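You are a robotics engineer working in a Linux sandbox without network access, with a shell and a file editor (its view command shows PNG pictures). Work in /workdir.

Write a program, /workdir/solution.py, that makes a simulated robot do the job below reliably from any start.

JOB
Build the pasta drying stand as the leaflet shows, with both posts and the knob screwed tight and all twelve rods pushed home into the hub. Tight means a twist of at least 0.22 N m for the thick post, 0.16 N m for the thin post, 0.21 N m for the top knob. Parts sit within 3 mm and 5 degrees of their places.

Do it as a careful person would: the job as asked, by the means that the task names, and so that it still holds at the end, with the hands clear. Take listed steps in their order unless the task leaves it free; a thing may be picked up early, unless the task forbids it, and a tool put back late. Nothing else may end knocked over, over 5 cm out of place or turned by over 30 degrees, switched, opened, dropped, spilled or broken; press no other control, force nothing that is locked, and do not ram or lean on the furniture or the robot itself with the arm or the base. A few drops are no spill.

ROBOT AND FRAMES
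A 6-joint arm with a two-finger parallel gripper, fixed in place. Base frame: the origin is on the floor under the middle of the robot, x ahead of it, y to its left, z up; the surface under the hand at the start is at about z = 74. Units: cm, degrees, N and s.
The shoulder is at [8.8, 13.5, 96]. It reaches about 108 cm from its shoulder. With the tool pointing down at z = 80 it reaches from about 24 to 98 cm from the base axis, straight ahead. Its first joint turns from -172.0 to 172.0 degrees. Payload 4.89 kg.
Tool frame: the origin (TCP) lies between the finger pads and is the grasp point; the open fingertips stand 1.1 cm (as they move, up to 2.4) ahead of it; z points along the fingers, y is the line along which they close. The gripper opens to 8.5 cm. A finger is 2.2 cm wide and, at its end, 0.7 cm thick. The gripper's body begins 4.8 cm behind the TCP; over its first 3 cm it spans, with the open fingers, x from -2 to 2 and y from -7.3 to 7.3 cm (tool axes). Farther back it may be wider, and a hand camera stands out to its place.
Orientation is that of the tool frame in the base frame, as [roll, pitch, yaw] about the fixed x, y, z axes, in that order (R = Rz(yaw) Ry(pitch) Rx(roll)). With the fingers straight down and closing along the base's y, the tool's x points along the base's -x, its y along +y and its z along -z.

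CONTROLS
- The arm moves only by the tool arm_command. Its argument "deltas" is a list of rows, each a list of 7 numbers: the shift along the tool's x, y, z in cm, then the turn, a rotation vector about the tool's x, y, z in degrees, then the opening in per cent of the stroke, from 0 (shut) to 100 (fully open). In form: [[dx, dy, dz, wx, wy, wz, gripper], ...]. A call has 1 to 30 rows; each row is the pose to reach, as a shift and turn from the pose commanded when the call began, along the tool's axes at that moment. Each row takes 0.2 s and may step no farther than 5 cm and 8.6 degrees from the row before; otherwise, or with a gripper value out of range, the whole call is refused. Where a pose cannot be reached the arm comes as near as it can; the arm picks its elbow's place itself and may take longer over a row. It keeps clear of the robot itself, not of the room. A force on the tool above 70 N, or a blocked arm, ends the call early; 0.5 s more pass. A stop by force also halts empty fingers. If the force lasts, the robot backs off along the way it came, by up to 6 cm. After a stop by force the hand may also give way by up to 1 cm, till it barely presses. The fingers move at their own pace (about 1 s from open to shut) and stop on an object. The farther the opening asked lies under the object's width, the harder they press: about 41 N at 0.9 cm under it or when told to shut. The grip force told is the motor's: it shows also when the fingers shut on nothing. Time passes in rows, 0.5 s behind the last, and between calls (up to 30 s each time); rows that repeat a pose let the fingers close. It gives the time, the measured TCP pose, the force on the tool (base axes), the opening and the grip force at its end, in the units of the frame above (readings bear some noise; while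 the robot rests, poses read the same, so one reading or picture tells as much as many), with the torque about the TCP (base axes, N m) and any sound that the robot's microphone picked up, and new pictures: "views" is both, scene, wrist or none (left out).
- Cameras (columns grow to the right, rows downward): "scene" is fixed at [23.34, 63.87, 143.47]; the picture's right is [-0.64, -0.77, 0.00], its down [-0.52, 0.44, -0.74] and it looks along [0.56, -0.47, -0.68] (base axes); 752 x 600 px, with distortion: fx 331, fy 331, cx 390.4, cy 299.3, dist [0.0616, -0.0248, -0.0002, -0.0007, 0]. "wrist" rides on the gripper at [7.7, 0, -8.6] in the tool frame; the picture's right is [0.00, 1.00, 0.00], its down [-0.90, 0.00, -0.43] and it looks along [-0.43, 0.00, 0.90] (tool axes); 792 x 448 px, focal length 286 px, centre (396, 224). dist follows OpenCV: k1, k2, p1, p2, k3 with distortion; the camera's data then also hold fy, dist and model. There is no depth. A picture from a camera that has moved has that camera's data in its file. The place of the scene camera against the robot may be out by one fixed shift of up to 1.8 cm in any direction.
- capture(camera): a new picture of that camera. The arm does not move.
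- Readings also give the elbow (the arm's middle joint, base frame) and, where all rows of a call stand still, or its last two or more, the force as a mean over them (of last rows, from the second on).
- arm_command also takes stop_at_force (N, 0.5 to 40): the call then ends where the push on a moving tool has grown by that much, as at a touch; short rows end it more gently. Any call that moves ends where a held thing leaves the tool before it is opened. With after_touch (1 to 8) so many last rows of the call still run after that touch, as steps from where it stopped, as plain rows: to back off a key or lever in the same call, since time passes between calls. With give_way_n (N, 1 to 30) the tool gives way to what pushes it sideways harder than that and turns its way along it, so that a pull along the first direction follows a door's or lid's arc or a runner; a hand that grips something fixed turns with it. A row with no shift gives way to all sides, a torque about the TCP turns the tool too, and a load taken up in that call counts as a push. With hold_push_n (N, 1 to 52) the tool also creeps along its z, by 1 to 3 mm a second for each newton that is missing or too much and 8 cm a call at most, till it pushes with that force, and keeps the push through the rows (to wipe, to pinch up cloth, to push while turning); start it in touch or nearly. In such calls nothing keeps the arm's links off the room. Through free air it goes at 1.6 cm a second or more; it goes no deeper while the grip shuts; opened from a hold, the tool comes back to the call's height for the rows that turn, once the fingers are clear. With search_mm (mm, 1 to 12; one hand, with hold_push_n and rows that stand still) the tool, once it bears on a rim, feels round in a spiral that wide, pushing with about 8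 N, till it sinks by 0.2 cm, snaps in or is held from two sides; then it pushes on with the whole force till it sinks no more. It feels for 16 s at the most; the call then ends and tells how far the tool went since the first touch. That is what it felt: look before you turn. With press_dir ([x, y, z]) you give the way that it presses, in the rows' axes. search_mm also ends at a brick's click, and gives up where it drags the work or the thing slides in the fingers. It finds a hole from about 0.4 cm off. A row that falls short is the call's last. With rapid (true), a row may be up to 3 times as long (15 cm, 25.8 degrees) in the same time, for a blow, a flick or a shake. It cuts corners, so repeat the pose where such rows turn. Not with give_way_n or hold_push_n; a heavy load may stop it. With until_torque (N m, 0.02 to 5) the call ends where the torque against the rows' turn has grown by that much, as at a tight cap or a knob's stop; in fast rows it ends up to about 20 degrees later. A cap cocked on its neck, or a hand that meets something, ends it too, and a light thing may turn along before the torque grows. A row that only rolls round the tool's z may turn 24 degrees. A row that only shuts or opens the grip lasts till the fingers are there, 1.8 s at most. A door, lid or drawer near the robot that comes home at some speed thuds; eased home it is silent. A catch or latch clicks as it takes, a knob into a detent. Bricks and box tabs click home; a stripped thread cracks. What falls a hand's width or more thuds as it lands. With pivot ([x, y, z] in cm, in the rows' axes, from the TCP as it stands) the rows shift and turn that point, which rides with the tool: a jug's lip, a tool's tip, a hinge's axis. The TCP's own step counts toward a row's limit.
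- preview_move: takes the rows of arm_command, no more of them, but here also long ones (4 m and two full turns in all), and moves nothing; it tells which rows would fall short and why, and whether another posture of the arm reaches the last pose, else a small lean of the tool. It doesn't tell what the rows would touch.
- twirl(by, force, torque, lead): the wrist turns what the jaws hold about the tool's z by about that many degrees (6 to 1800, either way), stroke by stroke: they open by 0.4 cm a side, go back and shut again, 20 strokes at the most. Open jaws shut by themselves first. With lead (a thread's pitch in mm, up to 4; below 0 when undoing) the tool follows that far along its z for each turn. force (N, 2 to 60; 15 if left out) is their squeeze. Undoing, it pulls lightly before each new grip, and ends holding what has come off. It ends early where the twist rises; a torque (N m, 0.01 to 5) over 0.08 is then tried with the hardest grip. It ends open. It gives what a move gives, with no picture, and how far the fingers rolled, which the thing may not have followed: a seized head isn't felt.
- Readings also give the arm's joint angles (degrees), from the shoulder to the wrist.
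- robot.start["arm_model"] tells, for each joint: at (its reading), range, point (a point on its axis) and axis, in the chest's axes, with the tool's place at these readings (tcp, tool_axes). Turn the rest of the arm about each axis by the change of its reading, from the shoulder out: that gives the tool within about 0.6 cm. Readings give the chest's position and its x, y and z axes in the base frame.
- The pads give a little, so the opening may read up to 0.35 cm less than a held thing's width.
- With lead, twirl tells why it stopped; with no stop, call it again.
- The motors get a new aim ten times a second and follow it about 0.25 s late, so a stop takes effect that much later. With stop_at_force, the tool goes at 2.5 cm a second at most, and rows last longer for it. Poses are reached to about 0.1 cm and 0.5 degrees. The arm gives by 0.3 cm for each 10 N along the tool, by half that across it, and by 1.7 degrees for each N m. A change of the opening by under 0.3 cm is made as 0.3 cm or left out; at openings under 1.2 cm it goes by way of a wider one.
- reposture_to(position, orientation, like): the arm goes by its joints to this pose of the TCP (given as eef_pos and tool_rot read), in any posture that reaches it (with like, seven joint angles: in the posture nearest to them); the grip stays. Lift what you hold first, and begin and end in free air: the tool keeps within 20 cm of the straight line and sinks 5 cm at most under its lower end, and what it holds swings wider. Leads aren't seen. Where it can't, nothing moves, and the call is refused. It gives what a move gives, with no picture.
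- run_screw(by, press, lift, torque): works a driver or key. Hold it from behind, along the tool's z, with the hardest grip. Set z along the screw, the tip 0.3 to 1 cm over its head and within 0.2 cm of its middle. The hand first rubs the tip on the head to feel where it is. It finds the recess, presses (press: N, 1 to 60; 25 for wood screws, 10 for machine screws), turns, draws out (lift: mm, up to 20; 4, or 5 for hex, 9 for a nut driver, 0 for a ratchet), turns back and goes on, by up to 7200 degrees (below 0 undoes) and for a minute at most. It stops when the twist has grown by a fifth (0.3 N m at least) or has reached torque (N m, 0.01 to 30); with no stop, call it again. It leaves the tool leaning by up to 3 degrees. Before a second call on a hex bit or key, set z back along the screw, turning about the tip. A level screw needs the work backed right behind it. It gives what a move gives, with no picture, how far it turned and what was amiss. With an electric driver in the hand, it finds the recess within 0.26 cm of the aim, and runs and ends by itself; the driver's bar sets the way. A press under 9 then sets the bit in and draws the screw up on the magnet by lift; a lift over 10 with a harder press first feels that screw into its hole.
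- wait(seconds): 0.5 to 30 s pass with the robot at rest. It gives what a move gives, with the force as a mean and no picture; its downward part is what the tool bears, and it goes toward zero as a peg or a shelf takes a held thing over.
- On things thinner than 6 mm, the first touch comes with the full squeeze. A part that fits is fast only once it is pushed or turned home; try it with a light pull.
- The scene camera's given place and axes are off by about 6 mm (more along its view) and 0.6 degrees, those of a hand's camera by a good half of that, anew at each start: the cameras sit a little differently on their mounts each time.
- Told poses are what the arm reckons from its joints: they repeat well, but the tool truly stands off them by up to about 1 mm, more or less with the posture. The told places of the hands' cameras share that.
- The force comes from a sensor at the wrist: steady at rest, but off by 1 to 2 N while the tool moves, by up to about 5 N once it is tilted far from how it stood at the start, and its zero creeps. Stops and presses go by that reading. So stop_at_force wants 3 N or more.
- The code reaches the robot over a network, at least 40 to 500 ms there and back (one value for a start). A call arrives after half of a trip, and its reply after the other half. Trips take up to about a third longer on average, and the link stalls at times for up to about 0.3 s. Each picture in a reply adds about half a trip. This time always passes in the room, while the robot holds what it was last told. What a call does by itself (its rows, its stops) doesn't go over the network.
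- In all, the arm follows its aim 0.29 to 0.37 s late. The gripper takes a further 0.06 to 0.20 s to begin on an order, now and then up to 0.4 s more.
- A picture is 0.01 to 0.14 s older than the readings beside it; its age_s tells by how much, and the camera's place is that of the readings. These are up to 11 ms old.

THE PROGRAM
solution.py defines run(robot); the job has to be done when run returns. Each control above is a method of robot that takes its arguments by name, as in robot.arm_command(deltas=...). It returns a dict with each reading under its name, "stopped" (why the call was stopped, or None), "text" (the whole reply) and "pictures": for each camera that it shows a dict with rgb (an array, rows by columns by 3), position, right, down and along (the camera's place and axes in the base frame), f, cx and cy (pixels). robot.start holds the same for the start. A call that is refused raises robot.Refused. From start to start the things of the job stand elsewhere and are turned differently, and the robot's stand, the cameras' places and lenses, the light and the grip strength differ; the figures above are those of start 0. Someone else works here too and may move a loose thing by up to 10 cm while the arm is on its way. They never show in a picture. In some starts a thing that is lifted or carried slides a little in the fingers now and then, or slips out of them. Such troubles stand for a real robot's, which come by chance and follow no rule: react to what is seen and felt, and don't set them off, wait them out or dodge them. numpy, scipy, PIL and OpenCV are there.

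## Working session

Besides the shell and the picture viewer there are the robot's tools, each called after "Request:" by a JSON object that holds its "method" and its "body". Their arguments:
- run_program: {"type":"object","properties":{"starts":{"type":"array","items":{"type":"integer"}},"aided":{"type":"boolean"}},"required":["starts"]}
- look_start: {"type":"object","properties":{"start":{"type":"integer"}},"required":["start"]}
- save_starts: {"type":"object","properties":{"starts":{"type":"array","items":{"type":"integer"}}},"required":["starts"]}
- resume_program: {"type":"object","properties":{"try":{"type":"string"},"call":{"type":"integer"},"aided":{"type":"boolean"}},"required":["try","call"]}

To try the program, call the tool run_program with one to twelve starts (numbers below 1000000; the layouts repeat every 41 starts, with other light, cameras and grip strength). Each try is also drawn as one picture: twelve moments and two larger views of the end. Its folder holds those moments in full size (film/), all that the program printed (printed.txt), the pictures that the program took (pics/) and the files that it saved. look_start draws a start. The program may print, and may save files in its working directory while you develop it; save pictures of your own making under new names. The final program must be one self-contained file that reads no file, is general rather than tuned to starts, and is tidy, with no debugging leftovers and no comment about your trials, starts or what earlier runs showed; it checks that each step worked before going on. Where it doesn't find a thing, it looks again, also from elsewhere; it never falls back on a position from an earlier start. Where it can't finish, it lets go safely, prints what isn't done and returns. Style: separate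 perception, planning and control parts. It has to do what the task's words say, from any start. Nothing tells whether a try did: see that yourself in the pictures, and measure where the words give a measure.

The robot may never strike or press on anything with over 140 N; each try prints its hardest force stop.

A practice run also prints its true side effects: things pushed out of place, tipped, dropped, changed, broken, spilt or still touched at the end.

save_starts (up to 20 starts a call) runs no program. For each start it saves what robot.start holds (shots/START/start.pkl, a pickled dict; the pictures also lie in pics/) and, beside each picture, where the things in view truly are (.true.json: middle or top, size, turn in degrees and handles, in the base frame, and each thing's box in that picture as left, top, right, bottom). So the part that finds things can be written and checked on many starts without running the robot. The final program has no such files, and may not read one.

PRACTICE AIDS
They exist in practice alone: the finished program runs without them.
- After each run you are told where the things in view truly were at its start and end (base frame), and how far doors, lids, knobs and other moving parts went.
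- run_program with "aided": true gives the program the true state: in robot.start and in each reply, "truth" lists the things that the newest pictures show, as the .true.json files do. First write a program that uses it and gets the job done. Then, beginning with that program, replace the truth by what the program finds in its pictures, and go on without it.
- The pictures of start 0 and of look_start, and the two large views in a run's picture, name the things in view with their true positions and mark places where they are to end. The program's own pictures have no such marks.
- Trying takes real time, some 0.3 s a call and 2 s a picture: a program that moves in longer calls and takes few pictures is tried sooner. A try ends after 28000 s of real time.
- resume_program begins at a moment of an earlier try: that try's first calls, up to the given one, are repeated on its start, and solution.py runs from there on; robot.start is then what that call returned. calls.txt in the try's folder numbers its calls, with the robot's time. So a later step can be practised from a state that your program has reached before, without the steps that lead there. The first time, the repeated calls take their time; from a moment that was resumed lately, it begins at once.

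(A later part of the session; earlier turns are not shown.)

Request:
{"method": "run_program", "body": {"starts": [37,39,22,2,20,25,35,38,8,17,15,28]}}

```text
start 37: the program ran to its end; ended at 1060 s after 498 calls; force stops 0; side effects: none; picture: runs/035_start37/film.png
truly, at the start (base frame, cm): marble foot middle [73.0, -15.3, 76.2], turned -59.0 degrees; flour dish middle [109.2, -15.5, 75.2], turned -138.0 degrees; rod hub middle [60.7, -70.8, 75.8], turned 91.0 degrees; brass collar middle [103.2, -28.5, 74.5], turned 4.0 degrees; drying rod middle [99.3, 11.3, 76.1], turned -45.0 degrees; drying rod middle [97.1, 9.1, 76.1], turned -45.0 degrees; drying rod middle [94.8, 6.8, 76.1], turned -45.0 degrees; drying rod middle [92.5, 4.5, 76.1], turned -45.0 degrees; drying rod middle [90.3, 2.3, 76.1], turned -45.0 degrees; drying rod middle [88.0, 0.0, 76.1], turned -45.0 degrees; drying rod middle [44.8, -33.7, 76.1], turned -13.0 degrees; drying rod middle [44.1, -36.8, 76.1], turned -13.0 degrees; drying rod middle [43.3, -40.0, 76.1], turned -13.0 degrees; drying rod middle [42.6, -43.1, 76.1], turned -13.0 degrees; drying rod middle [41.9, -46.2, 76.1], turned -13.0 degrees; drying rod middle [41.1, -49.3, 76.1], turned -13.0 degrees
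truly, at the end (base frame, cm): marble foot middle [72.9, -15.2, 76.2], turned -59.0 degrees; flour dish middle [73.0, -15.3, 77.4], turned -138.0 degrees; rod hub middle [72.8, -15.2, 95.9], turned 124.0 degrees; brass collar middle [73.0, -15.3, 98.2], turned 9.0 degrees; drying rod middle [72.1, -5.1, 95.1], turned 94.0 degrees; drying rod middle [68.4, -24.3, 95.1], turned -116.0 degrees; drying rod middle [82.9, -14.5, 95.1], turned -176.0 degrees; drying rod middle [81.9, -19.8, 95.1], turned 153.0 degrees; drying rod middle [73.5, -25.3, 95.1], turned -86.0 degrees; drying rod middle [78.6, -23.6, 95.1], turned 125.0 degrees; drying rod middle [81.2, -9.5, 95.1], turned -146.0 degrees; drying rod middle [77.3, -6.1, 95.1], turned -116.0 degrees; drying rod middle [67.1, -6.9, 95.1], turned -56.0 degrees; drying rod middle [63.7, -10.8, 95.1], turned -26.0 degrees; drying rod middle [62.7, -16.0, 95.1], turned 4.0 degrees; drying rod middle [64.5, -20.9, 95.1], turned 34.0 degrees

start 39: the program ran to its end; ended at 1187 s after 565 calls; force stops 0; side effects: none; picture: runs/035_start39/film.png
truly, at the start (base frame, cm): marble foot middle [67.2, -42.3, 76.2], turned 134.0 degrees; flour dish middle [88.0, -28.2, 75.2], turned -139.0 degrees; rod hub middle [45.2, -73.5, 75.8], turned -129.0 degrees; brass collar middle [79.1, -49.8, 74.5], turned 19.0 degrees; drying rod middle [82.7, -9.5, 76.1], turned -57.0 degrees; drying rod middle [80.0, -11.3, 76.1], turned -57.0 degrees; drying rod middle [77.3, -13.0, 76.1], turned -57.0 degrees; drying rod middle [74.6, -14.7, 76.1], turned -57.0 degrees; drying rod middle [71.9, -16.4, 76.1], turned -57.0 degrees; drying rod middle [69.2, -18.2, 76.1], turned -57.0 degrees; drying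 rod middle [43.9, -44.7, 76.1], turned -34.0 degrees; drying rod middle [42.0, -47.3, 76.1], turned -34.0 degrees; drying rod middle [40.2, -50.0, 76.1], turned -34.0 degrees; drying rod middle [38.4, -52.6, 76.1], turned -34.0 degrees; drying rod middle [36.6, -55.3, 76.1], turned -34.0 degrees; drying rod middle [34.8, -57.9, 76.1], turned -34.0 degrees
truly, at the end (base frame, cm): marble foot middle [67.1, -42.2, 76.2], turned 133.0 degrees; flour dish middle [67.2, -42.3, 77.4], turned -160.0 degrees; rod hub middle [67.2, -42.3, 95.9], turned -109.0 degrees; brass collar middle [67.1, -42.3, 98.2], turned 16.0 degrees; drying rod middle [70.6, -32.8, 95.1], turned -110.0 degrees; drying rod middle [60.6, -34.5, 95.1], turned -50.0 degrees; drying rod middle [57.2, -44.1, 95.1], turned 10.0 degrees; drying rod middle [74.9, -35.7, 95.1], turned -139.0 degrees; drying rod middle [77.1, -40.5, 95.1], turned -170.0 degrees; drying rod middle [76.7, -45.6, 95.0], turned 161.0 degrees; drying rod middle [73.7, -50.1, 95.1], turned 130.0 degrees; drying rod middle [69.0, -52.3, 95.1], turned 100.0 degrees; drying rod middle [63.8, -51.8, 95.1], turned 70.0 degrees; drying rod middle [59.5, -48.8, 95.1], turned 40.0 degrees; drying rod middle [57.7, -38.9, 95.1], turned -20.0 degrees; drying rod middle [65.3, -32.3, 95.1], turned -80.0 degrees
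Trying again: the flour dish is not between the fingers.

start 22: the program ran to its end; ended at 1266 s after 552 calls; force stops 0; side effects: none; picture: runs/035_start22/film.png
truly, at the start (base frame, cm): marble foot middle [72.7, -25.9, 76.2], turned 38.0 degrees; flour dish middle [99.6, -10.5, 75.2], turned -108.0 degrees; rod hub middle [47.6, -64.6, 75.8], turned 43.0 degrees; brass collar middle [88.5, -33.8, 74.5], turned -17.0 degrees; drying rod middle [86.5, 6.4, 76.1], turned -49.0 degrees; drying rod middle [84.1, 4.3, 76.1], turned -49.0 degrees; drying rod middle [81.7, 2.2, 76.1], turned -49.0 degrees; drying rod middle [79.2, 0.1, 76.1], turned -49.0 degrees; drying rod middle [76.8, -2.0, 76.1], turned -49.0 degrees; drying rod middle [74.4, -4.1, 76.1], turned -49.0 degrees; drying rod middle [43.6, -37.1, 76.1], turned -35.0 degrees; drying rod middle [41.7, -39.7, 76.1], turned -35.0 degrees; drying rod middle [39.9, -42.3, 76.1], turned -35.0 degrees; drying rod middle [38.0, -44.9, 76.1], turned -35.0 degrees; drying rod middle [36.2, -47.5, 76.1], turned -35.0 degrees; drying rod middle [34.3, -50.1, 76.1], turned -35.0 degrees
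truly, at the end (base frame, cm): marble foot middle [72.7, -25.9, 76.2], turned 39.0 degrees; flour dish middle [72.6, -25.9, 77.4], turned -131.0 degrees; rod hub middle [72.7, -25.8, 95.9], turned 72.0 degrees; brass collar middle [72.6, -25.9, 98.2], turned -21.0 degrees; drying rod middle [70.5, -16.0, 95.1], turned -77.0 degrees; drying rod middle [80.2, -19.0, 95.1], turned -138.0 degrees; drying rod middle [82.6, -23.6, 95.1], turned -168.0 degrees; drying rod middle [82.4, -28.8, 95.0], turned 163.0 degrees; drying rod middle [74.9, -35.7, 95.1], turned 102.0 degrees; drying rod middle [79.5, -33.3, 95.0], turned 132.0 degrees; drying rod middle [69.7, -35.5, 95.0], turned 72.0 degrees; drying rod middle [75.8, -16.2, 95.1], turned -108.0 degrees; drying rod middle [65.9, -18.4, 95.1], turned -48.0 degrees; drying rod middle [65.3, -32.7, 95.1], turned 43.0 degrees; drying rod middle [63.1, -22.8, 95.1], turned -18.0 degrees; drying rod middle [62.9, -28.0, 95.1], turned 12.0 degrees
Trying again: a move was stopped: stopped in row 6: the held thing left the tool; the commanded pose is now the measured one.
Trying again: a move was stopped: stopped in row 5: the held thing left the tool; the commanded pose is now the measured one.
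Trying again: a move was stopped: stopped in row 10: the held thing left the tool; the commanded pose is now the measured one.

start 2: the program ran to its end; ended at 711 s after 341 calls; force stops 0; side effects: none; picture: runs/035_start2/film.png
truly, at the start (base frame, cm): marble foot middle [62.5, -16.2, 76.2], turned -57.0 degrees; flour dish middle [102.1, -8.3, 75.2], turned -69.0 degrees; rod hub middle [44.2, -63.4, 75.8], turned -81.0 degrees; brass collar middle [56.9, -45.8, 74.5], turned 18.0 degrees; drying rod middle [81.6, 15.5, 76.1], turned -20.0 degrees; drying rod middle [80.5, 12.5, 76.1], turned -20.0 degrees; drying rod middle [79.4, 9.5, 76.1], turned -20.0 degrees; drying rod middle [78.3, 6.5, 76.1], turned -20.0 degrees; drying rod middle [77.2, 3.5, 76.1], turned -20.0 degrees; drying rod middle [76.1, 0.5, 76.1], turned -20.0 degrees; drying rod middle [35.6, -42.2, 76.1], turned -74.0 degrees; drying rod middle [32.5, -43.1, 76.1], turned -74.0 degrees; drying rod middle [29.5, -43.9, 76.1], turned -74.0 degrees; drying rod middle [26.4, -44.8, 76.1], turned -74.0 degrees; drying rod middle [23.3, -45.7, 76.1], turned -74.0 degrees; drying rod middle [20.3, -46.6, 76.1], turned -74.0 degrees
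truly, at the end (base frame, cm): marble foot middle [62.5, -16.2, 76.2], turned -57.0 degrees; flour dish middle [62.4, -16.2, 77.4], turned -85.0 degrees; rod hub middle [62.4, -16.2, 95.9], turned -43.0 degrees; brass collar middle [62.4, -16.3, 98.2], turned 48.0 degrees; drying rod middle [81.6, 15.5, 76.1], turned -20.0 degrees; drying rod middle [80.5, 12.5, 76.1], turned -20.0 degrees; drying rod middle [79.4, 9.5, 76.1], turned -20.0 degrees; drying rod middle [78.3, 6.5, 76.1], turned -20.0 degrees; drying rod middle [77.2, 3.5, 76.1], turned -20.0 degrees; drying rod middle [76.1, 0.5, 76.1], turned -20.0 degrees; drying rod middle [35.6, -42.2, 76.1], turned -74.0 degrees; drying rod middle [32.5, -43.1, 76.1], turned -74.0 degrees; drying rod middle [29.5, -43.9, 76.1], turned -74.0 degrees; drying rod middle [26.4, -44.8, 76.1], turned -74.0 degrees; drying rod middle [23.3, -45.7, 76.1], turned -74.0 degrees; drying rod middle [20.3, -46.6, 76.1], turned -74.0 degrees
Trying again: the drying rod is not between the fingers.
Trying again: the drying rod is not between the fingers.
Trying again: the drying rod is not between the fingers.
Trying again: the drying rod is not between the fingers.
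Trying again: the drying rod is not between the fingers.
Trying again: the drying rod is not between the fingers.
Not finished, as a step failed again and again: 12 rods not home.

start 20: the program ran to its end; ended at 175 s after 71 calls; force stops 0; side effects: none; picture: runs/035_start20/film.png
truly, at the start (base frame, cm): marble foot middle [55.9, -32.4, 76.2], turned 133.0 degrees; flour dish middle [102.4, -0.8, 75.2], turned 78.0 degrees; rod hub middle [33.8, -70.9, 75.8], turned -76.0 degrees; brass collar middle [74.5, -28.2, 74.5], turned 46.0 degrees; drying rod middle [77.4, 6.7, 76.1], turned -35.0 degrees; drying rod middle [75.6, 4.1, 76.1], turned -35.0 degrees; drying rod middle [73.8, 1.5, 76.1], turned -35.0 degrees; drying rod middle [72.0, -1.2, 76.1], turned -35.0 degrees; drying rod middle [70.2, -3.8, 76.1], turned -35.0 degrees; drying rod middle [68.3, -6.4, 76.1], turned -35.0 degrees; drying rod middle [44.2, -41.7, 76.1], turned -36.0 degrees; drying rod middle [42.3, -44.2, 76.1], turned -36.0 degrees; drying rod middle [40.4, -46.8, 76.1], turned -36.0 degrees; drying rod middle [38.6, -49.4, 76.1], turned -36.0 degrees; drying rod middle [36.7, -52.0, 76.1], turned -36.0 degrees; drying rod middle [34.8, -54.6, 76.1], turned -36.0 degrees
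truly, at the end (base frame, cm): marble foot middle [55.9, -32.4, 76.2], turned 133.0 degrees; flour dish middle [56.0, -32.4, 77.4], turned 37.0 degrees; rod hub middle [33.8, -70.9, 75.8], turned -76.0 degrees; brass collar middle [74.5, -28.2, 74.5], turned 46.0 degrees; drying rod middle [77.4, 6.7, 76.1], turned -35.0 degrees; drying rod middle [75.6, 4.1, 76.1], turned -35.0 degrees; drying rod middle [73.8, 1.5, 76.1], turned -35.0 degrees; drying rod middle [72.0, -1.2, 76.1], turned -35.0 degrees; drying rod middle [70.2, -3.8, 76.1], turned -35.0 degrees; drying rod middle [68.3, -6.4, 76.1], turned -35.0 degrees; drying rod middle [44.2, -41.7, 76.1], turned -36.0 degrees; drying rod middle [42.3, -44.2, 76.1], turned -36.0 degrees; drying rod middle [40.4, -46.8, 76.1], turned -36.0 degrees; drying rod middle [38.6, -49.4, 76.1], turned -36.0 degrees; drying rod middle [36.7, -52.0, 76.1], turned -36.0 degrees; drying rod middle [34.8, -54.6, 76.1], turned -36.0 degrees
Trying again: the arm fell short.
Trying again: the arm fell short.
Trying again: the arm fell short.
Trying again: the arm fell short.
Trying again: the arm fell short.
Trying again: the arm fell short.
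Not finished, as a step failed again and again: thick post not on, thin post not on, rod hub not on, brass collar not on, top knob not on, 12 rods not home.
The hand could not be cleared: the arm fell short.

start 25: the program ran to its end; ended at 1130 s after 488 calls; force stops 0; side effects: none; picture: runs/035_start25/film.png
truly, at the start (base frame, cm): marble foot middle [56.9, -32.2, 76.2], turned -153.0 degrees; flour dish middle [92.5, -12.6, 75.2], turned -138.0 degrees; rod hub middle [44.1, -70.4, 75.8], turned 50.0 degrees; brass collar middle [72.6, -18.5, 74.5], turned -50.0 degrees; drying rod middle [81.8, 11.5, 76.1], turned -22.0 degrees; drying rod middle [80.6, 8.6, 76.1], turned -22.0 degrees; drying rod middle [79.4, 5.6, 76.1], turned -22.0 degrees; drying rod middle [78.2, 2.7, 76.1], turned -22.0 degrees; drying rod middle [76.9, -0.3, 76.1], turned -22.0 degrees; drying rod middle [75.7, -3.3, 76.1], turned -22.0 degrees; drying rod middle [38.8, -40.4, 76.1], turned -36.0 degrees; drying rod middle [36.9, -43.0, 76.1], turned -36.0 degrees; drying rod middle [35.1, -45.6, 76.1], turned -36.0 degrees; drying rod middle [33.2, -48.1, 76.1], turned -36.0 degrees; drying rod middle [31.3, -50.7, 76.1], turned -36.0 degrees; drying rod middle [29.4, -53.3, 76.1], turned -36.0 degrees
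truly, at the end (base frame, cm): marble foot middle [56.9, -32.2, 76.2], turned -153.0 degrees; flour dish middle [57.0, -32.2, 77.4], turned -164.0 degrees; rod hub middle [57.0, -32.2, 95.9], turned 71.0 degrees; brass collar middle [56.9, -32.1, 98.2], turned -70.0 degrees; drying rod middle [60.3, -22.7, 95.1], turned -110.0 degrees; drying rod middle [64.7, -25.7, 95.1], turned -140.0 degrees; drying rod middle [55.1, -22.3, 95.1], turned -79.0 degrees; drying rod middle [50.4, -24.6, 95.1], turned -50.0 degrees; drying rod middle [47.5, -28.8, 95.0], turned -19.0 degrees; drying rod middle [49.3, -38.8, 95.1], turned 41.0 degrees; drying rod middle [66.6, -35.6, 95.1], turned 161.0 degrees; drying rod middle [63.6, -39.9, 95.1], turned -49.0 degrees; drying rod middle [66.9, -30.4, 95.1], turned -169.0 degrees; drying rod middle [58.8, -42.2, 95.1], turned 100.0 degrees; drying rod middle [53.7, -41.8, 95.0], turned 71.0 degrees; drying rod middle [47.1, -34.1, 95.1], turned 11.0 degrees

start 35: the program ran to its end; ended at 1132 s after 514 calls; force stops 0; side effects: none; picture: runs/035_start35/film.png
truly, at the start (base frame, cm): marble foot middle [62.3, -10.3, 76.2], turned -61.0 degrees; flour dish middle [99.5, -21.5, 75.2], turned 119.0 degrees; rod hub middle [52.7, -70.1, 75.8], turned -92.0 degrees; brass collar middle [102.6, 1.3, 74.5], turned 65.0 degrees; drying rod middle [88.8, 10.5, 76.1], turned -35.0 degrees; drying rod middle [87.0, 7.9, 76.1], turned -35.0 degrees; drying rod middle [85.1, 5.3, 76.1], turned -35.0 degrees; drying rod middle [83.3, 2.7, 76.1], turned -35.0 degrees; drying rod middle [81.5, 0.1, 76.1], turned -35.0 degrees; drying rod middle [79.6, -2.6, 76.1], turned -35.0 degrees; drying rod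 middle [41.8, -37.7, 76.1], turned -27.0 degrees; drying rod middle [40.3, -40.6, 76.1], turned -27.0 degrees; drying rod middle [38.9, -43.4, 76.1], turned -27.0 degrees; drying rod middle [37.5, -46.3, 76.1], turned -27.0 degrees; drying rod middle [36.0, -49.2, 76.1], turned -27.0 degrees; drying rod middle [34.6, -52.0, 76.1], turned -27.0 degrees
truly, at the end (base frame, cm): marble foot middle [62.4, -10.3, 76.2], turned -61.0 degrees; flour dish middle [62.4, -10.3, 77.4], turned 115.0 degrees; rod hub middle [62.3, -10.3, 95.9], turned -43.0 degrees; brass collar middle [62.3, -10.4, 98.2], turned 49.0 degrees; drying rod middle [69.2, -2.9, 95.1], turned -133.0 degrees; drying rod middle [64.5, -0.5, 95.1], turned -103.0 degrees; drying rod middle [52.7, -13.3, 95.1], turned 17.0 degrees; drying rod middle [59.4, -0.7, 95.1], turned -73.0 degrees; drying rod middle [54.9, -3.4, 95.1], turned -43.0 degrees; drying rod middle [52.4, -8.1, 95.1], turned -13.0 degrees; drying rod middle [72.0, -7.3, 95.1], turned -163.0 degrees; drying rod middle [72.2, -12.5, 95.1], turned 168.0 degrees; drying rod middle [69.7, -17.2, 95.1], turned 137.0 degrees; drying rod middle [65.3, -20.0, 95.1], turned 107.0 degrees; drying rod middle [60.0, -20.2, 95.1], turned 77.0 degrees; drying rod middle [55.5, -17.8, 95.1], turned 47.0 degrees

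start 38: the program ran to its end; ended at 1052 s after 492 calls; force stops 0; side effects: none; picture: runs/035_start38/film.png
truly, at the start (base frame, cm): marble foot middle [65.3, -18.6, 76.2], turned -117.0 degrees; flour dish middle [91.8, -7.7, 75.2], turned -135.0 degrees; rod hub middle [34.2, -63.8, 75.8], turned -121.0 degrees; brass collar middle [80.5, -26.8, 74.5], turned -109.0 degrees; drying rod middle [87.2, 15.2, 76.1], turned -60.0 degrees; drying rod middle [84.4, 13.6, 76.1], turned -60.0 degrees; drying rod middle [81.7, 11.9, 76.1], turned -60.0 degrees; drying rod middle [78.9, 10.3, 76.1], turned -60.0 degrees; drying rod middle [76.2, 8.7, 76.1], turned -60.0 degrees; drying rod middle [73.4, 7.1, 76.1], turned -60.0 degrees; drying rod middle [47.4, -34.2, 76.1], turned -74.0 degrees; drying rod middle [44.3, -35.1, 76.1], turned -74.0 degrees; drying rod middle [41.3, -35.9, 76.1], turned -74.0 degrees; drying rod middle [38.2, -36.8, 76.1], turned -74.0 degrees; drying rod middle [35.1, -37.6, 76.1], turned -74.0 degrees; drying rod middle [32.0, -38.5, 76.1], turned -74.0 degrees
truly, at the end (base frame, cm): marble foot middle [65.3, -18.6, 76.2], turned -118.0 degrees; flour dish middle [65.3, -18.6, 77.4], turned -153.0 degrees; rod hub middle [65.3, -18.7, 95.9], turned -77.0 degrees; brass collar middle [65.2, -18.7, 98.2], turned -109.0 degrees; drying rod middle [57.9, -25.6, 95.0], turned -137.0 degrees; drying rod middle [55.7, -15.7, 95.1], turned -17.0 degrees; drying rod middle [63.1, -8.8, 95.1], turned -77.0 degrees; drying rod middle [72.7, -11.8, 95.1], turned -137.0 degrees; drying rod middle [75.2, -16.4, 95.1], turned -167.0 degrees; drying rod middle [67.6, -28.5, 95.1], turned -77.0 degrees; drying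 rod middle [72.2, -26.1, 95.1], turned 133.0 degrees; drying rod middle [75.0, -21.6, 95.1], turned 163.0 degrees; drying rod middle [62.4, -28.4, 95.1], turned 73.0 degrees; drying rod middle [68.3, -9.0, 95.1], turned -107.0 degrees; drying rod middle [58.5, -11.3, 95.1], turned -47.0 degrees; drying rod middle [55.5, -21.0, 95.1], turned 13.0 degrees
Trying again: the arm fell short.

start 8: the program ran to its end; ended at 1128 s after 511 calls; force stops 0; side effects: none; picture: runs/035_start8/film.png
truly, at the start (base frame, cm): marble foot middle [54.2, -21.1, 76.2], turned 145.0 degrees; flour dish middle [85.3, -20.4, 75.2], turned -127.0 degrees; rod hub middle [38.8, -79.4, 75.8], turned 171.0 degrees; brass collar middle [69.8, -26.2, 74.5], turned -158.0 degrees; drying rod middle [74.4, 6.9, 76.1], turned -24.0 degrees; drying rod middle [73.1, 4.0, 76.1], turned -24.0 degrees; drying rod middle [71.8, 1.1, 76.1], turned -24.0 degrees; drying rod middle [70.4, -1.9, 76.1], turned -24.0 degrees; drying rod middle [69.1, -4.8, 76.1], turned -24.0 degrees; drying rod middle [67.8, -7.7, 76.1], turned -24.0 degrees; drying rod middle [39.4, -37.8, 76.1], turned -61.0 degrees; drying rod middle [36.6, -39.4, 76.1], turned -61.0 degrees; drying rod middle [33.8, -40.9, 76.1], turned -61.0 degrees; drying rod middle [31.0, -42.4, 76.1], turned -61.0 degrees; drying rod middle [28.2, -43.9, 76.1], turned -61.0 degrees; drying rod middle [25.4, -45.5, 76.1], turned -61.0 degrees
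truly, at the end (base frame, cm): marble foot middle [54.2, -21.1, 76.2], turned 144.0 degrees; flour dish middle [54.1, -21.1, 77.4], turned -151.0 degrees; rod hub middle [54.2, -21.2, 95.9], turned -156.0 degrees; brass collar middle [54.2, -21.0, 98.2], turned -170.0 degrees; drying rod middle [63.4, -17.1, 95.1], turned -156.0 degrees; drying rod middle [62.3, -27.2, 95.1], turned -36.0 degrees; drying rod middle [53.1, -31.2, 95.1], turned 84.0 degrees; drying rod middle [44.9, -25.3, 95.1], turned 24.0 degrees; drying rod middle [44.1, -20.2, 95.0], turned -6.0 degrees; drying rod middle [46.0, -15.3, 95.1], turned -36.0 degrees; drying rod middle [50.1, -11.9, 95.1], turned -66.0 degrees; drying rod middle [55.2, -11.1, 95.1], turned -96.0 degrees; drying rod middle [48.2, -29.4, 95.1], turned 54.0 degrees; drying rod middle [58.3, -30.4, 95.1], turned 114.0 degrees; drying rod middle [64.2, -22.3, 95.1], turned 174.0 degrees; drying rod middle [60.2, -13.0, 95.0], turned -126.0 degrees
Trying again: the top knob is not between the fingers.

start 17: the program ran to its end; ended at 1082 s after 491 calls; force stops 0; side effects: none; picture: runs/035_start17/film.png
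truly, at the start (base frame, cm): marble foot middle [64.7, -20.7, 76.2], turned -152.0 degrees; flour dish middle [84.9, -6.7, 75.2], turned -141.0 degrees; rod hub middle [55.0, -53.3, 75.8], turned 135.0 degrees; brass collar middle [68.6, -0.1, 74.5], turned -39.0 degrees; drying rod middle [78.7, 23.7, 76.1], turned -38.0 degrees; drying rod middle [76.7, 21.2, 76.1], turned -38.0 degrees; drying rod middle [74.7, 18.7, 76.1], turned -38.0 degrees; drying rod middle [72.8, 16.2, 76.1], turned -38.0 degrees; drying rod middle [70.8, 13.7, 76.1], turned -38.0 degrees; drying rod middle [68.8, 11.1, 76.1], turned -38.0 degrees; drying rod middle [32.1, -25.1, 76.1], turned -19.0 degrees; drying rod middle [31.1, -28.1, 76.1], turned -19.0 degrees; drying rod middle [30.1, -31.1, 76.1], turned -19.0 degrees; drying rod middle [29.0, -34.2, 76.1], turned -19.0 degrees; drying rod middle [28.0, -37.2, 76.1], turned -19.0 degrees; drying rod middle [27.0, -40.2, 76.1], turned -19.0 degrees
truly, at the end (base frame, cm): marble foot middle [64.7, -20.6, 76.2], turned -152.0 degrees; flour dish middle [64.8, -20.6, 77.4], turned -161.0 degrees; rod hub middle [64.7, -20.6, 95.9], turned 147.0 degrees; brass collar middle [64.7, -20.6, 98.2], turned -67.0 degrees; drying rod middle [54.6, -20.0, 95.1], turned -3.0 degrees; drying rod middle [55.7, -25.1, 95.0], turned 27.0 degrees; drying rod middle [60.1, -11.5, 95.0], turned -63.0 degrees; drying rod middle [59.1, -29.0, 95.1], turned 56.0 degrees; drying rod middle [64.2, -30.7, 95.1], turned 87.0 degrees; drying rod middle [73.2, -26.1, 95.1], turned 147.0 degrees; drying rod middle [69.2, -29.6, 95.1], turned 117.0 degrees; drying rod middle [74.8, -21.1, 95.1], turned -3.0 degrees; drying rod middle [73.7, -16.0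, 95.1], turned 27.0 degrees; drying rod middle [70.2, -12.1, 95.1], turned 57.0 degrees; drying rod middle [65.3, -10.5, 95.0], turned -93.0 degrees; drying rod middle [56.2, -15.1, 95.0], turned -33.0 degrees

start 15: the program ran to its end; ended at 1194 s after 501 calls; force stops 0; side effects: none; picture: runs/035_start15/film.png
truly, at the start (base frame, cm): marble foot middle [53.0, -8.6, 76.2], turned 58.0 degrees; flour dish middle [80.7, -12.1, 75.2], turned -122.0 degrees; rod hub middle [41.9, -65.3, 75.8], turned -35.0 degrees; brass collar middle [45.1, -25.6, 74.5], turned 133.0 degrees; drying rod middle [75.8, 19.4, 76.1], turned -40.0 degrees; drying rod middle [73.8, 16.9, 76.1], turned -40.0 degrees; drying rod middle [71.7, 14.5, 76.1], turned -40.0 degrees; drying rod middle [69.7, 12.0, 76.1], turned -40.0 degrees; drying rod middle [67.6, 9.6, 76.1], turned -40.0 degrees; drying rod middle [65.6, 7.1, 76.1], turned -40.0 degrees; drying rod middle [31.7, -26.0, 76.1], turned -46.0 degrees; drying rod middle [29.4, -28.3, 76.1], turned -46.0 degrees; drying rod middle [27.1, -30.5, 76.1], turned -46.0 degrees; drying rod middle [24.8, -32.7, 76.1], turned -46.0 degrees; drying rod middle [22.5, -35.0, 76.1], turned -46.0 degrees; drying rod middle [20.2, -37.2, 76.1], turned -46.0 degrees
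truly, at the end (base frame, cm): marble foot middle [52.9, -8.5, 76.2], turned 56.0 degrees; flour dish middle [52.9, -8.5, 77.4], turned -136.0 degrees; rod hub middle [52.8, -8.4, 95.9], turned 8.0 degrees; brass collar middle [52.9, -8.6, 98.2], turned 157.0 degrees; drying rod middle [46.6, -0.5, 95.1], turned -52.0 degrees; drying rod middle [56.6, 0.9, 95.1], turned -112.0 degrees; drying rod middle [49.0, -17.9, 95.1], turned 68.0 degrees; drying rod middle [54.1, -18.5, 95.0], turned 97.0 degrees; drying rod middle [62.2, -12.2, 95.1], turned -22.0 degrees; drying rod middle [59.0, -16.4, 95.1], turned -52.0 degrees; drying rod middle [62.8, -7.0, 95.1], turned -172.0 degrees; drying rod middle [60.8, -2.2, 95.0], turned -142.0 degrees; drying rod middle [51.4, 1.6, 95.1], turned -82.0 degrees; drying rod middle [43.4, -4.7, 95.1], turned -22.0 degrees; drying rod middle [42.7, -9.8, 95.1], turned 8.0 degrees; drying rod middle [44.8, -14.6, 95.1], turned 38.0 degrees

start 28: the program ran to its end; ended at 1083 s after 476 calls; force stops 0; side effects: none; picture: runs/035_start28/film.png
truly, at the start (base frame, cm): marble foot middle [73.1, -40.2, 76.2], turned -75.0 degrees; flour dish middle [98.0, -16.3, 75.2], turned -128.0 degrees; rod hub middle [50.8, -68.7, 75.8], turned 43.0 degrees; brass collar middle [109.8, -9.2, 74.5], turned 67.0 degrees; drying rod middle [83.7, -2.6, 76.1], turned -47.0 degrees; drying rod middle [81.4, -4.8, 76.1], turned -47.0 degrees; drying rod middle [79.1, -7.0, 76.1], turned -47.0 degrees; drying rod middle [76.8, -9.2, 76.1], turned -47.0 degrees; drying rod middle [74.4, -11.4, 76.1], turned -47.0 degrees; drying rod middle [72.1, -13.6, 76.1], turned -47.0 degrees; drying rod middle [49.2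, -47.2, 76.1], turned -67.0 degrees; drying rod middle [46.3, -48.5, 76.1], turned -67.0 degrees; drying rod middle [43.3, -49.7, 76.1], turned -67.0 degrees; drying rod middle [40.3, -50.9, 76.1], turned -67.0 degrees; drying rod middle [37.4, -52.2, 76.1], turned -67.0 degrees; drying rod middle [34.4, -53.4, 76.1], turned -67.0 degrees
truly, at the end (base frame, cm): marble foot middle [73.0, -40.2, 76.2], turned -75.0 degrees; flour dish middle [73.0, -40.2, 77.4], turned -150.0 degrees; rod hub middle [73.1, -40.3, 95.9], turned 60.0 degrees; brass collar middle [73.0, -40.2, 98.2], turned 35.0 degrees; drying rod middle [68.0, -31.5, 95.1], turned -60.0 degrees; drying rod middle [63.0, -40.3, 95.1], turned 0.0 degrees; drying rod middle [64.4, -45.3, 95.1], turned 30.0 degrees; drying rod middle [81.9, -35.2, 95.1], turned -150.0 degrees; drying rod middle [73.1, -50.4, 95.1], turned 90.0 degrees; drying rod middle [78.2, -49.0, 95.1], turned 120.0 degrees; drying rod middle [81.9, -45.4, 95.0], turned 150.0 degrees; drying rod middle [83.2, -40.2, 95.1], turned -180.0 degrees; drying rod middle [68.1, -49.0, 95.1], turned 60.0 degrees; drying rod middle [78.1, -31.5, 95.1], turned -120.0 degrees; drying rod middle [64.3, -35.2, 95.1], turned -30.0 degrees; drying rod middle [73.1, -30.1, 95.1], turned -90.0 degrees
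```

```bash
cd /workdir; python3 dev/summ.py runs/035_* | cut -c1-170 | grep -v "seek drying"; echo; sed -n '/>> take drying/,$p' runs/035_start2/log.txt | cut -c1-175 | head -34; echo; grep -B8 -A6 -m1 "fell short" runs/035_start20/log.txt | cut -c1-420; echo;  grep -B4 -A6 -m1 "fell short" runs/035_start38/log.txt | cut -c1-420
```

```text
035_start15 t1194 push 12/12 short -0.12..0.08 ex -0.25..-0.03 minsup 0.93 b0F:y-0.0 tw 0.06 0.06 0.54 0.32 0.33 slid
035_start17 t1082 push 12/13 short -0.14..0.05 ex -0.21..-0.06 minsup 0.96 b23:y-0.3 tw 0.47 0.24 0.41 slid
      >> shift top knob 
035_start2 t711 push 0/0    tw 0.38 0.31 0.49 slid
035_start20 t174 push 0/0    tw slid
       c4 t12 go/travel 13 [-3.57,-52.95,116.05] e   ["out of reach, approached as far as the arm can: row 12 (row 12: the arm would
      >> shift thick post 
       c38 t154 go/travel 27 [12.03,-59.11,83.67] e  ["out of reach, approached as far as the arm can: row 21 (row 21: the arm would
      !! put_on the arm fell short
       c39 t156 draw_back/travel 4 [12.03,-59.11,83  ["out of reach, approached as far as the arm can: row 1 (row 1: the arm would m
       c40 t158 go/travel 7 [12.04,-59.11,83.68] e   ["out of reach, approached as far as the arm can: row 1 (row 1: the arm would m
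      !! put_on the arm fell short
       c41 t159 draw_back/travel 4 [12.03,-59.11,83  ["out of reach, approached as far as the arm can: row 1 (row 1: the arm would m
       c42 t161 go/travel 7 [12.03,-59.11,83.68] e   ["out of reach, approached as far as the arm can: row 1 (row 1: the arm would m
      !! put_on the arm fell short
       c43 t162 draw_back/travel 4 [12.03,-59.11,83  ["out of reach, approached as far as the arm can: row 1 (row 1: the arm would m
       c44 t165 go/travel 7 [12.03,-59.11,83.68] e   ["out of reach, approached as far as the arm can: row 1 (row 1: the arm would m
      !! put_on the arm fell short
       c45 t166 draw_back/travel 4 [12.03,-59.11,83  ["out of reach, approached as far as the arm can: row 1 (row 1: the arm would m
       c46 t168 go/travel 7 [12.03,-59.11,83.68] e   ["out of reach, approached as far as the arm can: row 1 (row 1: the arm would m
      !! put_on the arm fell short
       c47 t170 draw_back/travel 4 [12.03,-59.11,83  ["out of reach, approached as far as the arm can: row 1 (row 1: the arm would m
       c48 t172 go/travel 7 [12.03,-59.11,83.68] e   ["out of reach, approached as far as the arm can: row 1 (row 1: the arm would m
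      !! put_on the arm fell short
       c49 t173 draw_back/travel 4 [12.03,-59.11,83  ["out of reach, approached as far as the arm can: row 1 (row 1: the arm would m
       c50 t174 go/travel 11 [12.03,-59.11,83.68] e  ["out of reach, approached as far as the arm can: row 1 (row 1: the arm would m
035_start22 t1266 push 12/12 short -0.07..0.11 ex -0.16..-0.01 minsup 0.93 b0:y1.0 tw 0.32 0.28 0.29 slid
       c20 t78 go/travel 14 [80.96,-24.03,83.54] e  stopped in row 6: the held thing left the tool;  
      !! put_on a move was stopped: stopped in row 6: the held thi
      >> seek flour dish 
      >> shift thick post
      >> shift brass collar 
       c171 t513 go/travel 16 [57.51,-35.78,92.5] e stopped in row 5: the held thing left the tool;  ['heard: thud']
      !! put_on a move was stopped: stopped in row 5: the held thi
      >> seek brass collar 
       c371 t1110 go/travel 12 [58.04,-25.06,94.63] stopped in row 10: the held thing left the tool; 
      !! insert_rod a move was stopped: stopped in row 10: the hel
035_start25 t1130 push 12/12 short -0.14..0.03 ex -0.15..-0.06 minsup 0.96 b0F:y0.3 tw 0.40 0.31 0.50 slid
      >> shift thick post 
035_start28 t1083 push 12/12 short -0.14..0.05 ex -0.13..-0.02 minsup 0.91 tw 0.32 0.31 0.36 slid
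       c4 t11 go/travel 13 [-2.82,-51.3,116.02] e [  ["out of reach, approached as far as the arm can: row 11 (row 11: the arm would
      >> shift brass collar 
035_start35 t1132 push 12/15 short -0.22..-0.01 ex -0.25..-0.08 minsup 0.96 b-22:y0.7 tw 0.38 0.33 0.28 slid
      >> shift brass collar 
035_start37 t1060 push 12/12 short -0.09..0.15 ex -0.16..-0.02 minsup 0.98 b23:y0.1 b-45:y0.7 b22:y-0.8 tw 0.40 0.27 0.30 slid
      >> shift brass collar
035_start38 t1052 push 12/12 short -0.10..-0.02 ex -0.17..-0.03 minsup 0.86 tw 0.49 0.32 0.33 slid
      >> shift thick post 
      !! put_on the arm fell short
035_start39 t1187 push 12/12 short -0.19..0.19 ex -0.19..-0.04 minsup 0.96 b22:y-0.8 tw 0.04 0.04 0.30 0.29 0.25 0.30 slid
      >> seek flour dish 
      !! put_on the flour dish is not between the fingers
      >> shift brass collar
      >> shift top knob
035_start8 t1128 push 12/16 short -0.14..0.05 ex -0.18..-0.07 minsup 0.96 b-7:y0.3 b0F:y-0.0 tw 0.33 0.27 0.44 slid
      >> shift top knob 
      >> seek top knob 
      !! shift the top knob is not between the fingers
      >> shift top knob

>> take drying rod 
 c206 t549 go/travel 14 [79.29,-0.66,86.28] e [-0.07,0.02,0.01] q7 8 F [-0.5,0.,0.4] Tz 0.01 w 2.2 0.1  
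 look 51
  fit fit_loose drying rod [76.24,0.5,76.1] d [0.02,0.01,-0.] ang 0.0 sup 0.96
  fit fit_loose drying rod [75.63,0.72,76.1] d [0.55,-0.18,0.] ang 0.0 sup 0.89
  fit fit_loose drying rod [76.84,0.27,76.1] d [-0.5,0.21,0.] ang 0.0 sup 0.88
  loose resight drying rod [76.24,0.5,76.1] d [0.02,0.01,-0.] ang 0.0 sup 0.96 agr 0.75
 c207 t550 take/travel 2 [78.92,-0.52,84.25] e [-0.08,0.,-0.06] q7 8 F [-0.4,0.,0.6] Tz 0.03 w 2.2 0.0  
 c208 t554 take/feel 16 [77.81,-0.04,77.94] e [0.18,-0.02,0.48] q7 8 F [-0.6,-0.3,0.6] Tz 0.02 w 2.2 0.1  ['the forearm leant on something, up to 30 N']
 look 52
  fit fit_loose drying rod [76.23,0.49,76.1] d [-0.01,-0.01,0.] ang 0.0 sup 0.89
  fit fit_loose drying rod [75.8,0.65,76.1] d [0.68,-0.26,0.] ang 0.0 sup 0.83
  fit fit_loose drying rod [76.67,0.33,76.1] d [-0.69,0.25,0.] ang 0.0 sup 0.83
  loose take drying rod [76.23,0.49,76.1] d [-0.01,-0.01,0.] ang 0.0 sup 0.89 agr 0.71
 c209 t556 take/travel 3 [79.34,-0.64,86.25] e [-0.05,0.03,-0.02] q7 8 F [-0.5,-0.1,0.1] Tz 0.02 w 2.2 0.1  ['the forearm leant on something, up to 32 N', 'hardest press of ba
>> seek drying rod 
 c210 t558 go/travel 5 [72.5,0.52,101.5] e [-0.01,0.06,0.] q7 -12 F [-0.2,-0.1,0.1] Tz 0.01 w 2.2 0.1  ['hardest press of base, trunk or arm so far: 31 N']
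 c211 t560 go/grip 2 [72.52,0.52,101.5] e [0.01,0.04,0.] q7 -12 F [-0.4,-0.2,0.] Tz 0.02 w 8.53 0.0  ['hardest press of base, trunk or arm so far: 31 N']
 look 53
 c212 t564 go/travel 12 [75.58,-3.15,101.5] e [-0.01,0.01,0.] q7 -94 F [0.,0.1,0.3] Tz 0.01 w 8.53 0.1  ['hardest press of base, trunk or arm so far: 31 N']
 look 54
 c213 t569 go/travel 23 [75.56,4.07,101.51] e [0.02,-0.05,0.01] q7 72 F [-0.1,-0.3,0.3] Tz 0.02 w 8.53 0.1  ['hardest press of base, trunk or arm so far: 31 N']
 look 55
!! take the drying rod is not between the fingers
>> recover
 c214 t572 draw_back/travel 4 [75.59,4.14,106.54] e [0.03,0.03,0.04] q7 72 F [-0.3,-0.3,-0.4] Tz 0.01 w 8.53 0.0  ['hardest press of base, trunk or arm so far: 31 N']
>> take drying rod 
 c215 t575 go/travel 10 [79.24,-0.67,86.23] e [-0.02,-0.04,-0.04] q7 8 F [-0.6,0.1,0.8] Tz 0.03 w 2.23 0.0  ['hardest press of base, trunk or arm so far: 31 N']
 look 56
  fit fit_loose drying rod [76.2,0.47,76.1] d [0.09,-0.06,-0.] ang 0.0 sup 0.93
  fit fit_loose drying rod [75.56,0.71,76.1] d [0.58,-0.24,0.] ang 0.1 sup 0.86
  fit fit_loose drying rod [76.77,0.26,76.1] d [-0.46,0.15,0.] ang 0.0 sup 0.86
  loose resight drying rod [76.2,0.47,76.1] d [0.09,-0.06,-0.] ang 0.0 sup 0.93 agr 0.73
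 c216 t577 take/travel 2 [79.,-0.53,84.26] e [0.04,0.02,-0.05] q7 8 F [-0.2,-0.4,0.6] Tz 0.01 w 2.23 0.0  ['hardest press of base, trunk or arm so far: 31 N']

 c33 t134 pick/travel 3 [68.77,-41.81,80.01] e [-0.02,0.01,-0.02] q7 -1 F [0.7,0.3,-1.2] Tz -0.01 w 3.55 42.0  
 c34 t140 go/travel 23 [17.68,-59.13,80.04] e [-0.,0.,-0.01] q7 -92 F [0.3,-0.2,-0.7] Tz 0.01 w 3.55 42.1  
 c35 t143 set_down/feel 15 [17.71,-59.15,77.06] e [0.,0.,0.] q7 -92 F [0.7,0.,-0.5] Tz 0.02 w 3.55 41.7 stopped in row 15: the force on the tool changed 
 c36 t145 release/grip 2 [17.71,-59.15,77.06] e [0.,0.,0.] q7 -92 F [0.2,0.5,-0.6] Tz 0.0 w 5.43 0.1  
 c37 t147 release/travel 6 [17.75,-59.11,86.05] e [0.02,0.07,-0.01] q7 -92 F [-0.1,0.1,-0.6] Tz -0.01 w 5.43 0.2  
>> put_on thick post
>> take thick post 
 c38 t154 go/travel 27 [12.03,-59.11,83.67] e [0.,0.,0.] q7 25 F [0.9,0.7,0.4] Tz -0.04 w 5.43 0.1  ["out of reach, approached as far as the arm can: row 21 (row 21: the arm would meet the robot's body; short by 0.2 cm and 4.0 degrees)"]
!! take the arm fell short
!! put_on the arm fell short
>> recover
 c39 t156 draw_back/travel 4 [12.03,-59.11,83.68] e [0.,0.,0.] q7 25 F [0.8,0.8,0.3] Tz -0.06 w 5.43 0.1  ["out of reach, approached as far as the arm can: row 1 (row 1: the arm would meet the robot's body; short by 1.7 cm and 0.0 degrees)"]
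>> put_on thick post
>> take thick post 
 c40 t158 go/travel 7 [12.04,-59.11,83.68] e [0.,0.,0.] q7 25 F [0.7,0.4,0.3] Tz -0.01 w 5.43 0.0  ["out of reach, approached as far as the arm can: row 1 (row 1: the arm would meet the robot's body; short by 0.3 cm and 7.0 degrees)"]

  seat thin post [0.02,-0.,-0.06] sup 0.87
>> put_on rod hub
>> take rod hub 
 c135 t354 go/travel 17 [35.52,-64.75,87.79] e [0.,0.,0.] q7 -3 F [-0.6,-0.4,-0.3] Tz -0.01 w 5.51 0.0  
!! take the arm fell short
!! put_on the arm fell short
>> recover
 c136 t356 draw_back/travel 4 [35.5,-64.74,92.87] e [-0.02,0.01,0.08] q7 -3 F [-0.1,0.,0.3] Tz -0.03 w 5.51 0.0  
>> put_on rod hub
>> take rod hub 
 c137 t357 go/travel 3 [34.18,-63.82,87.8] e [-0.01,0.02,0.02] q7 -2 F [-0.6,0.,0.2] Tz -0.01 w 5.51 0.0  
```

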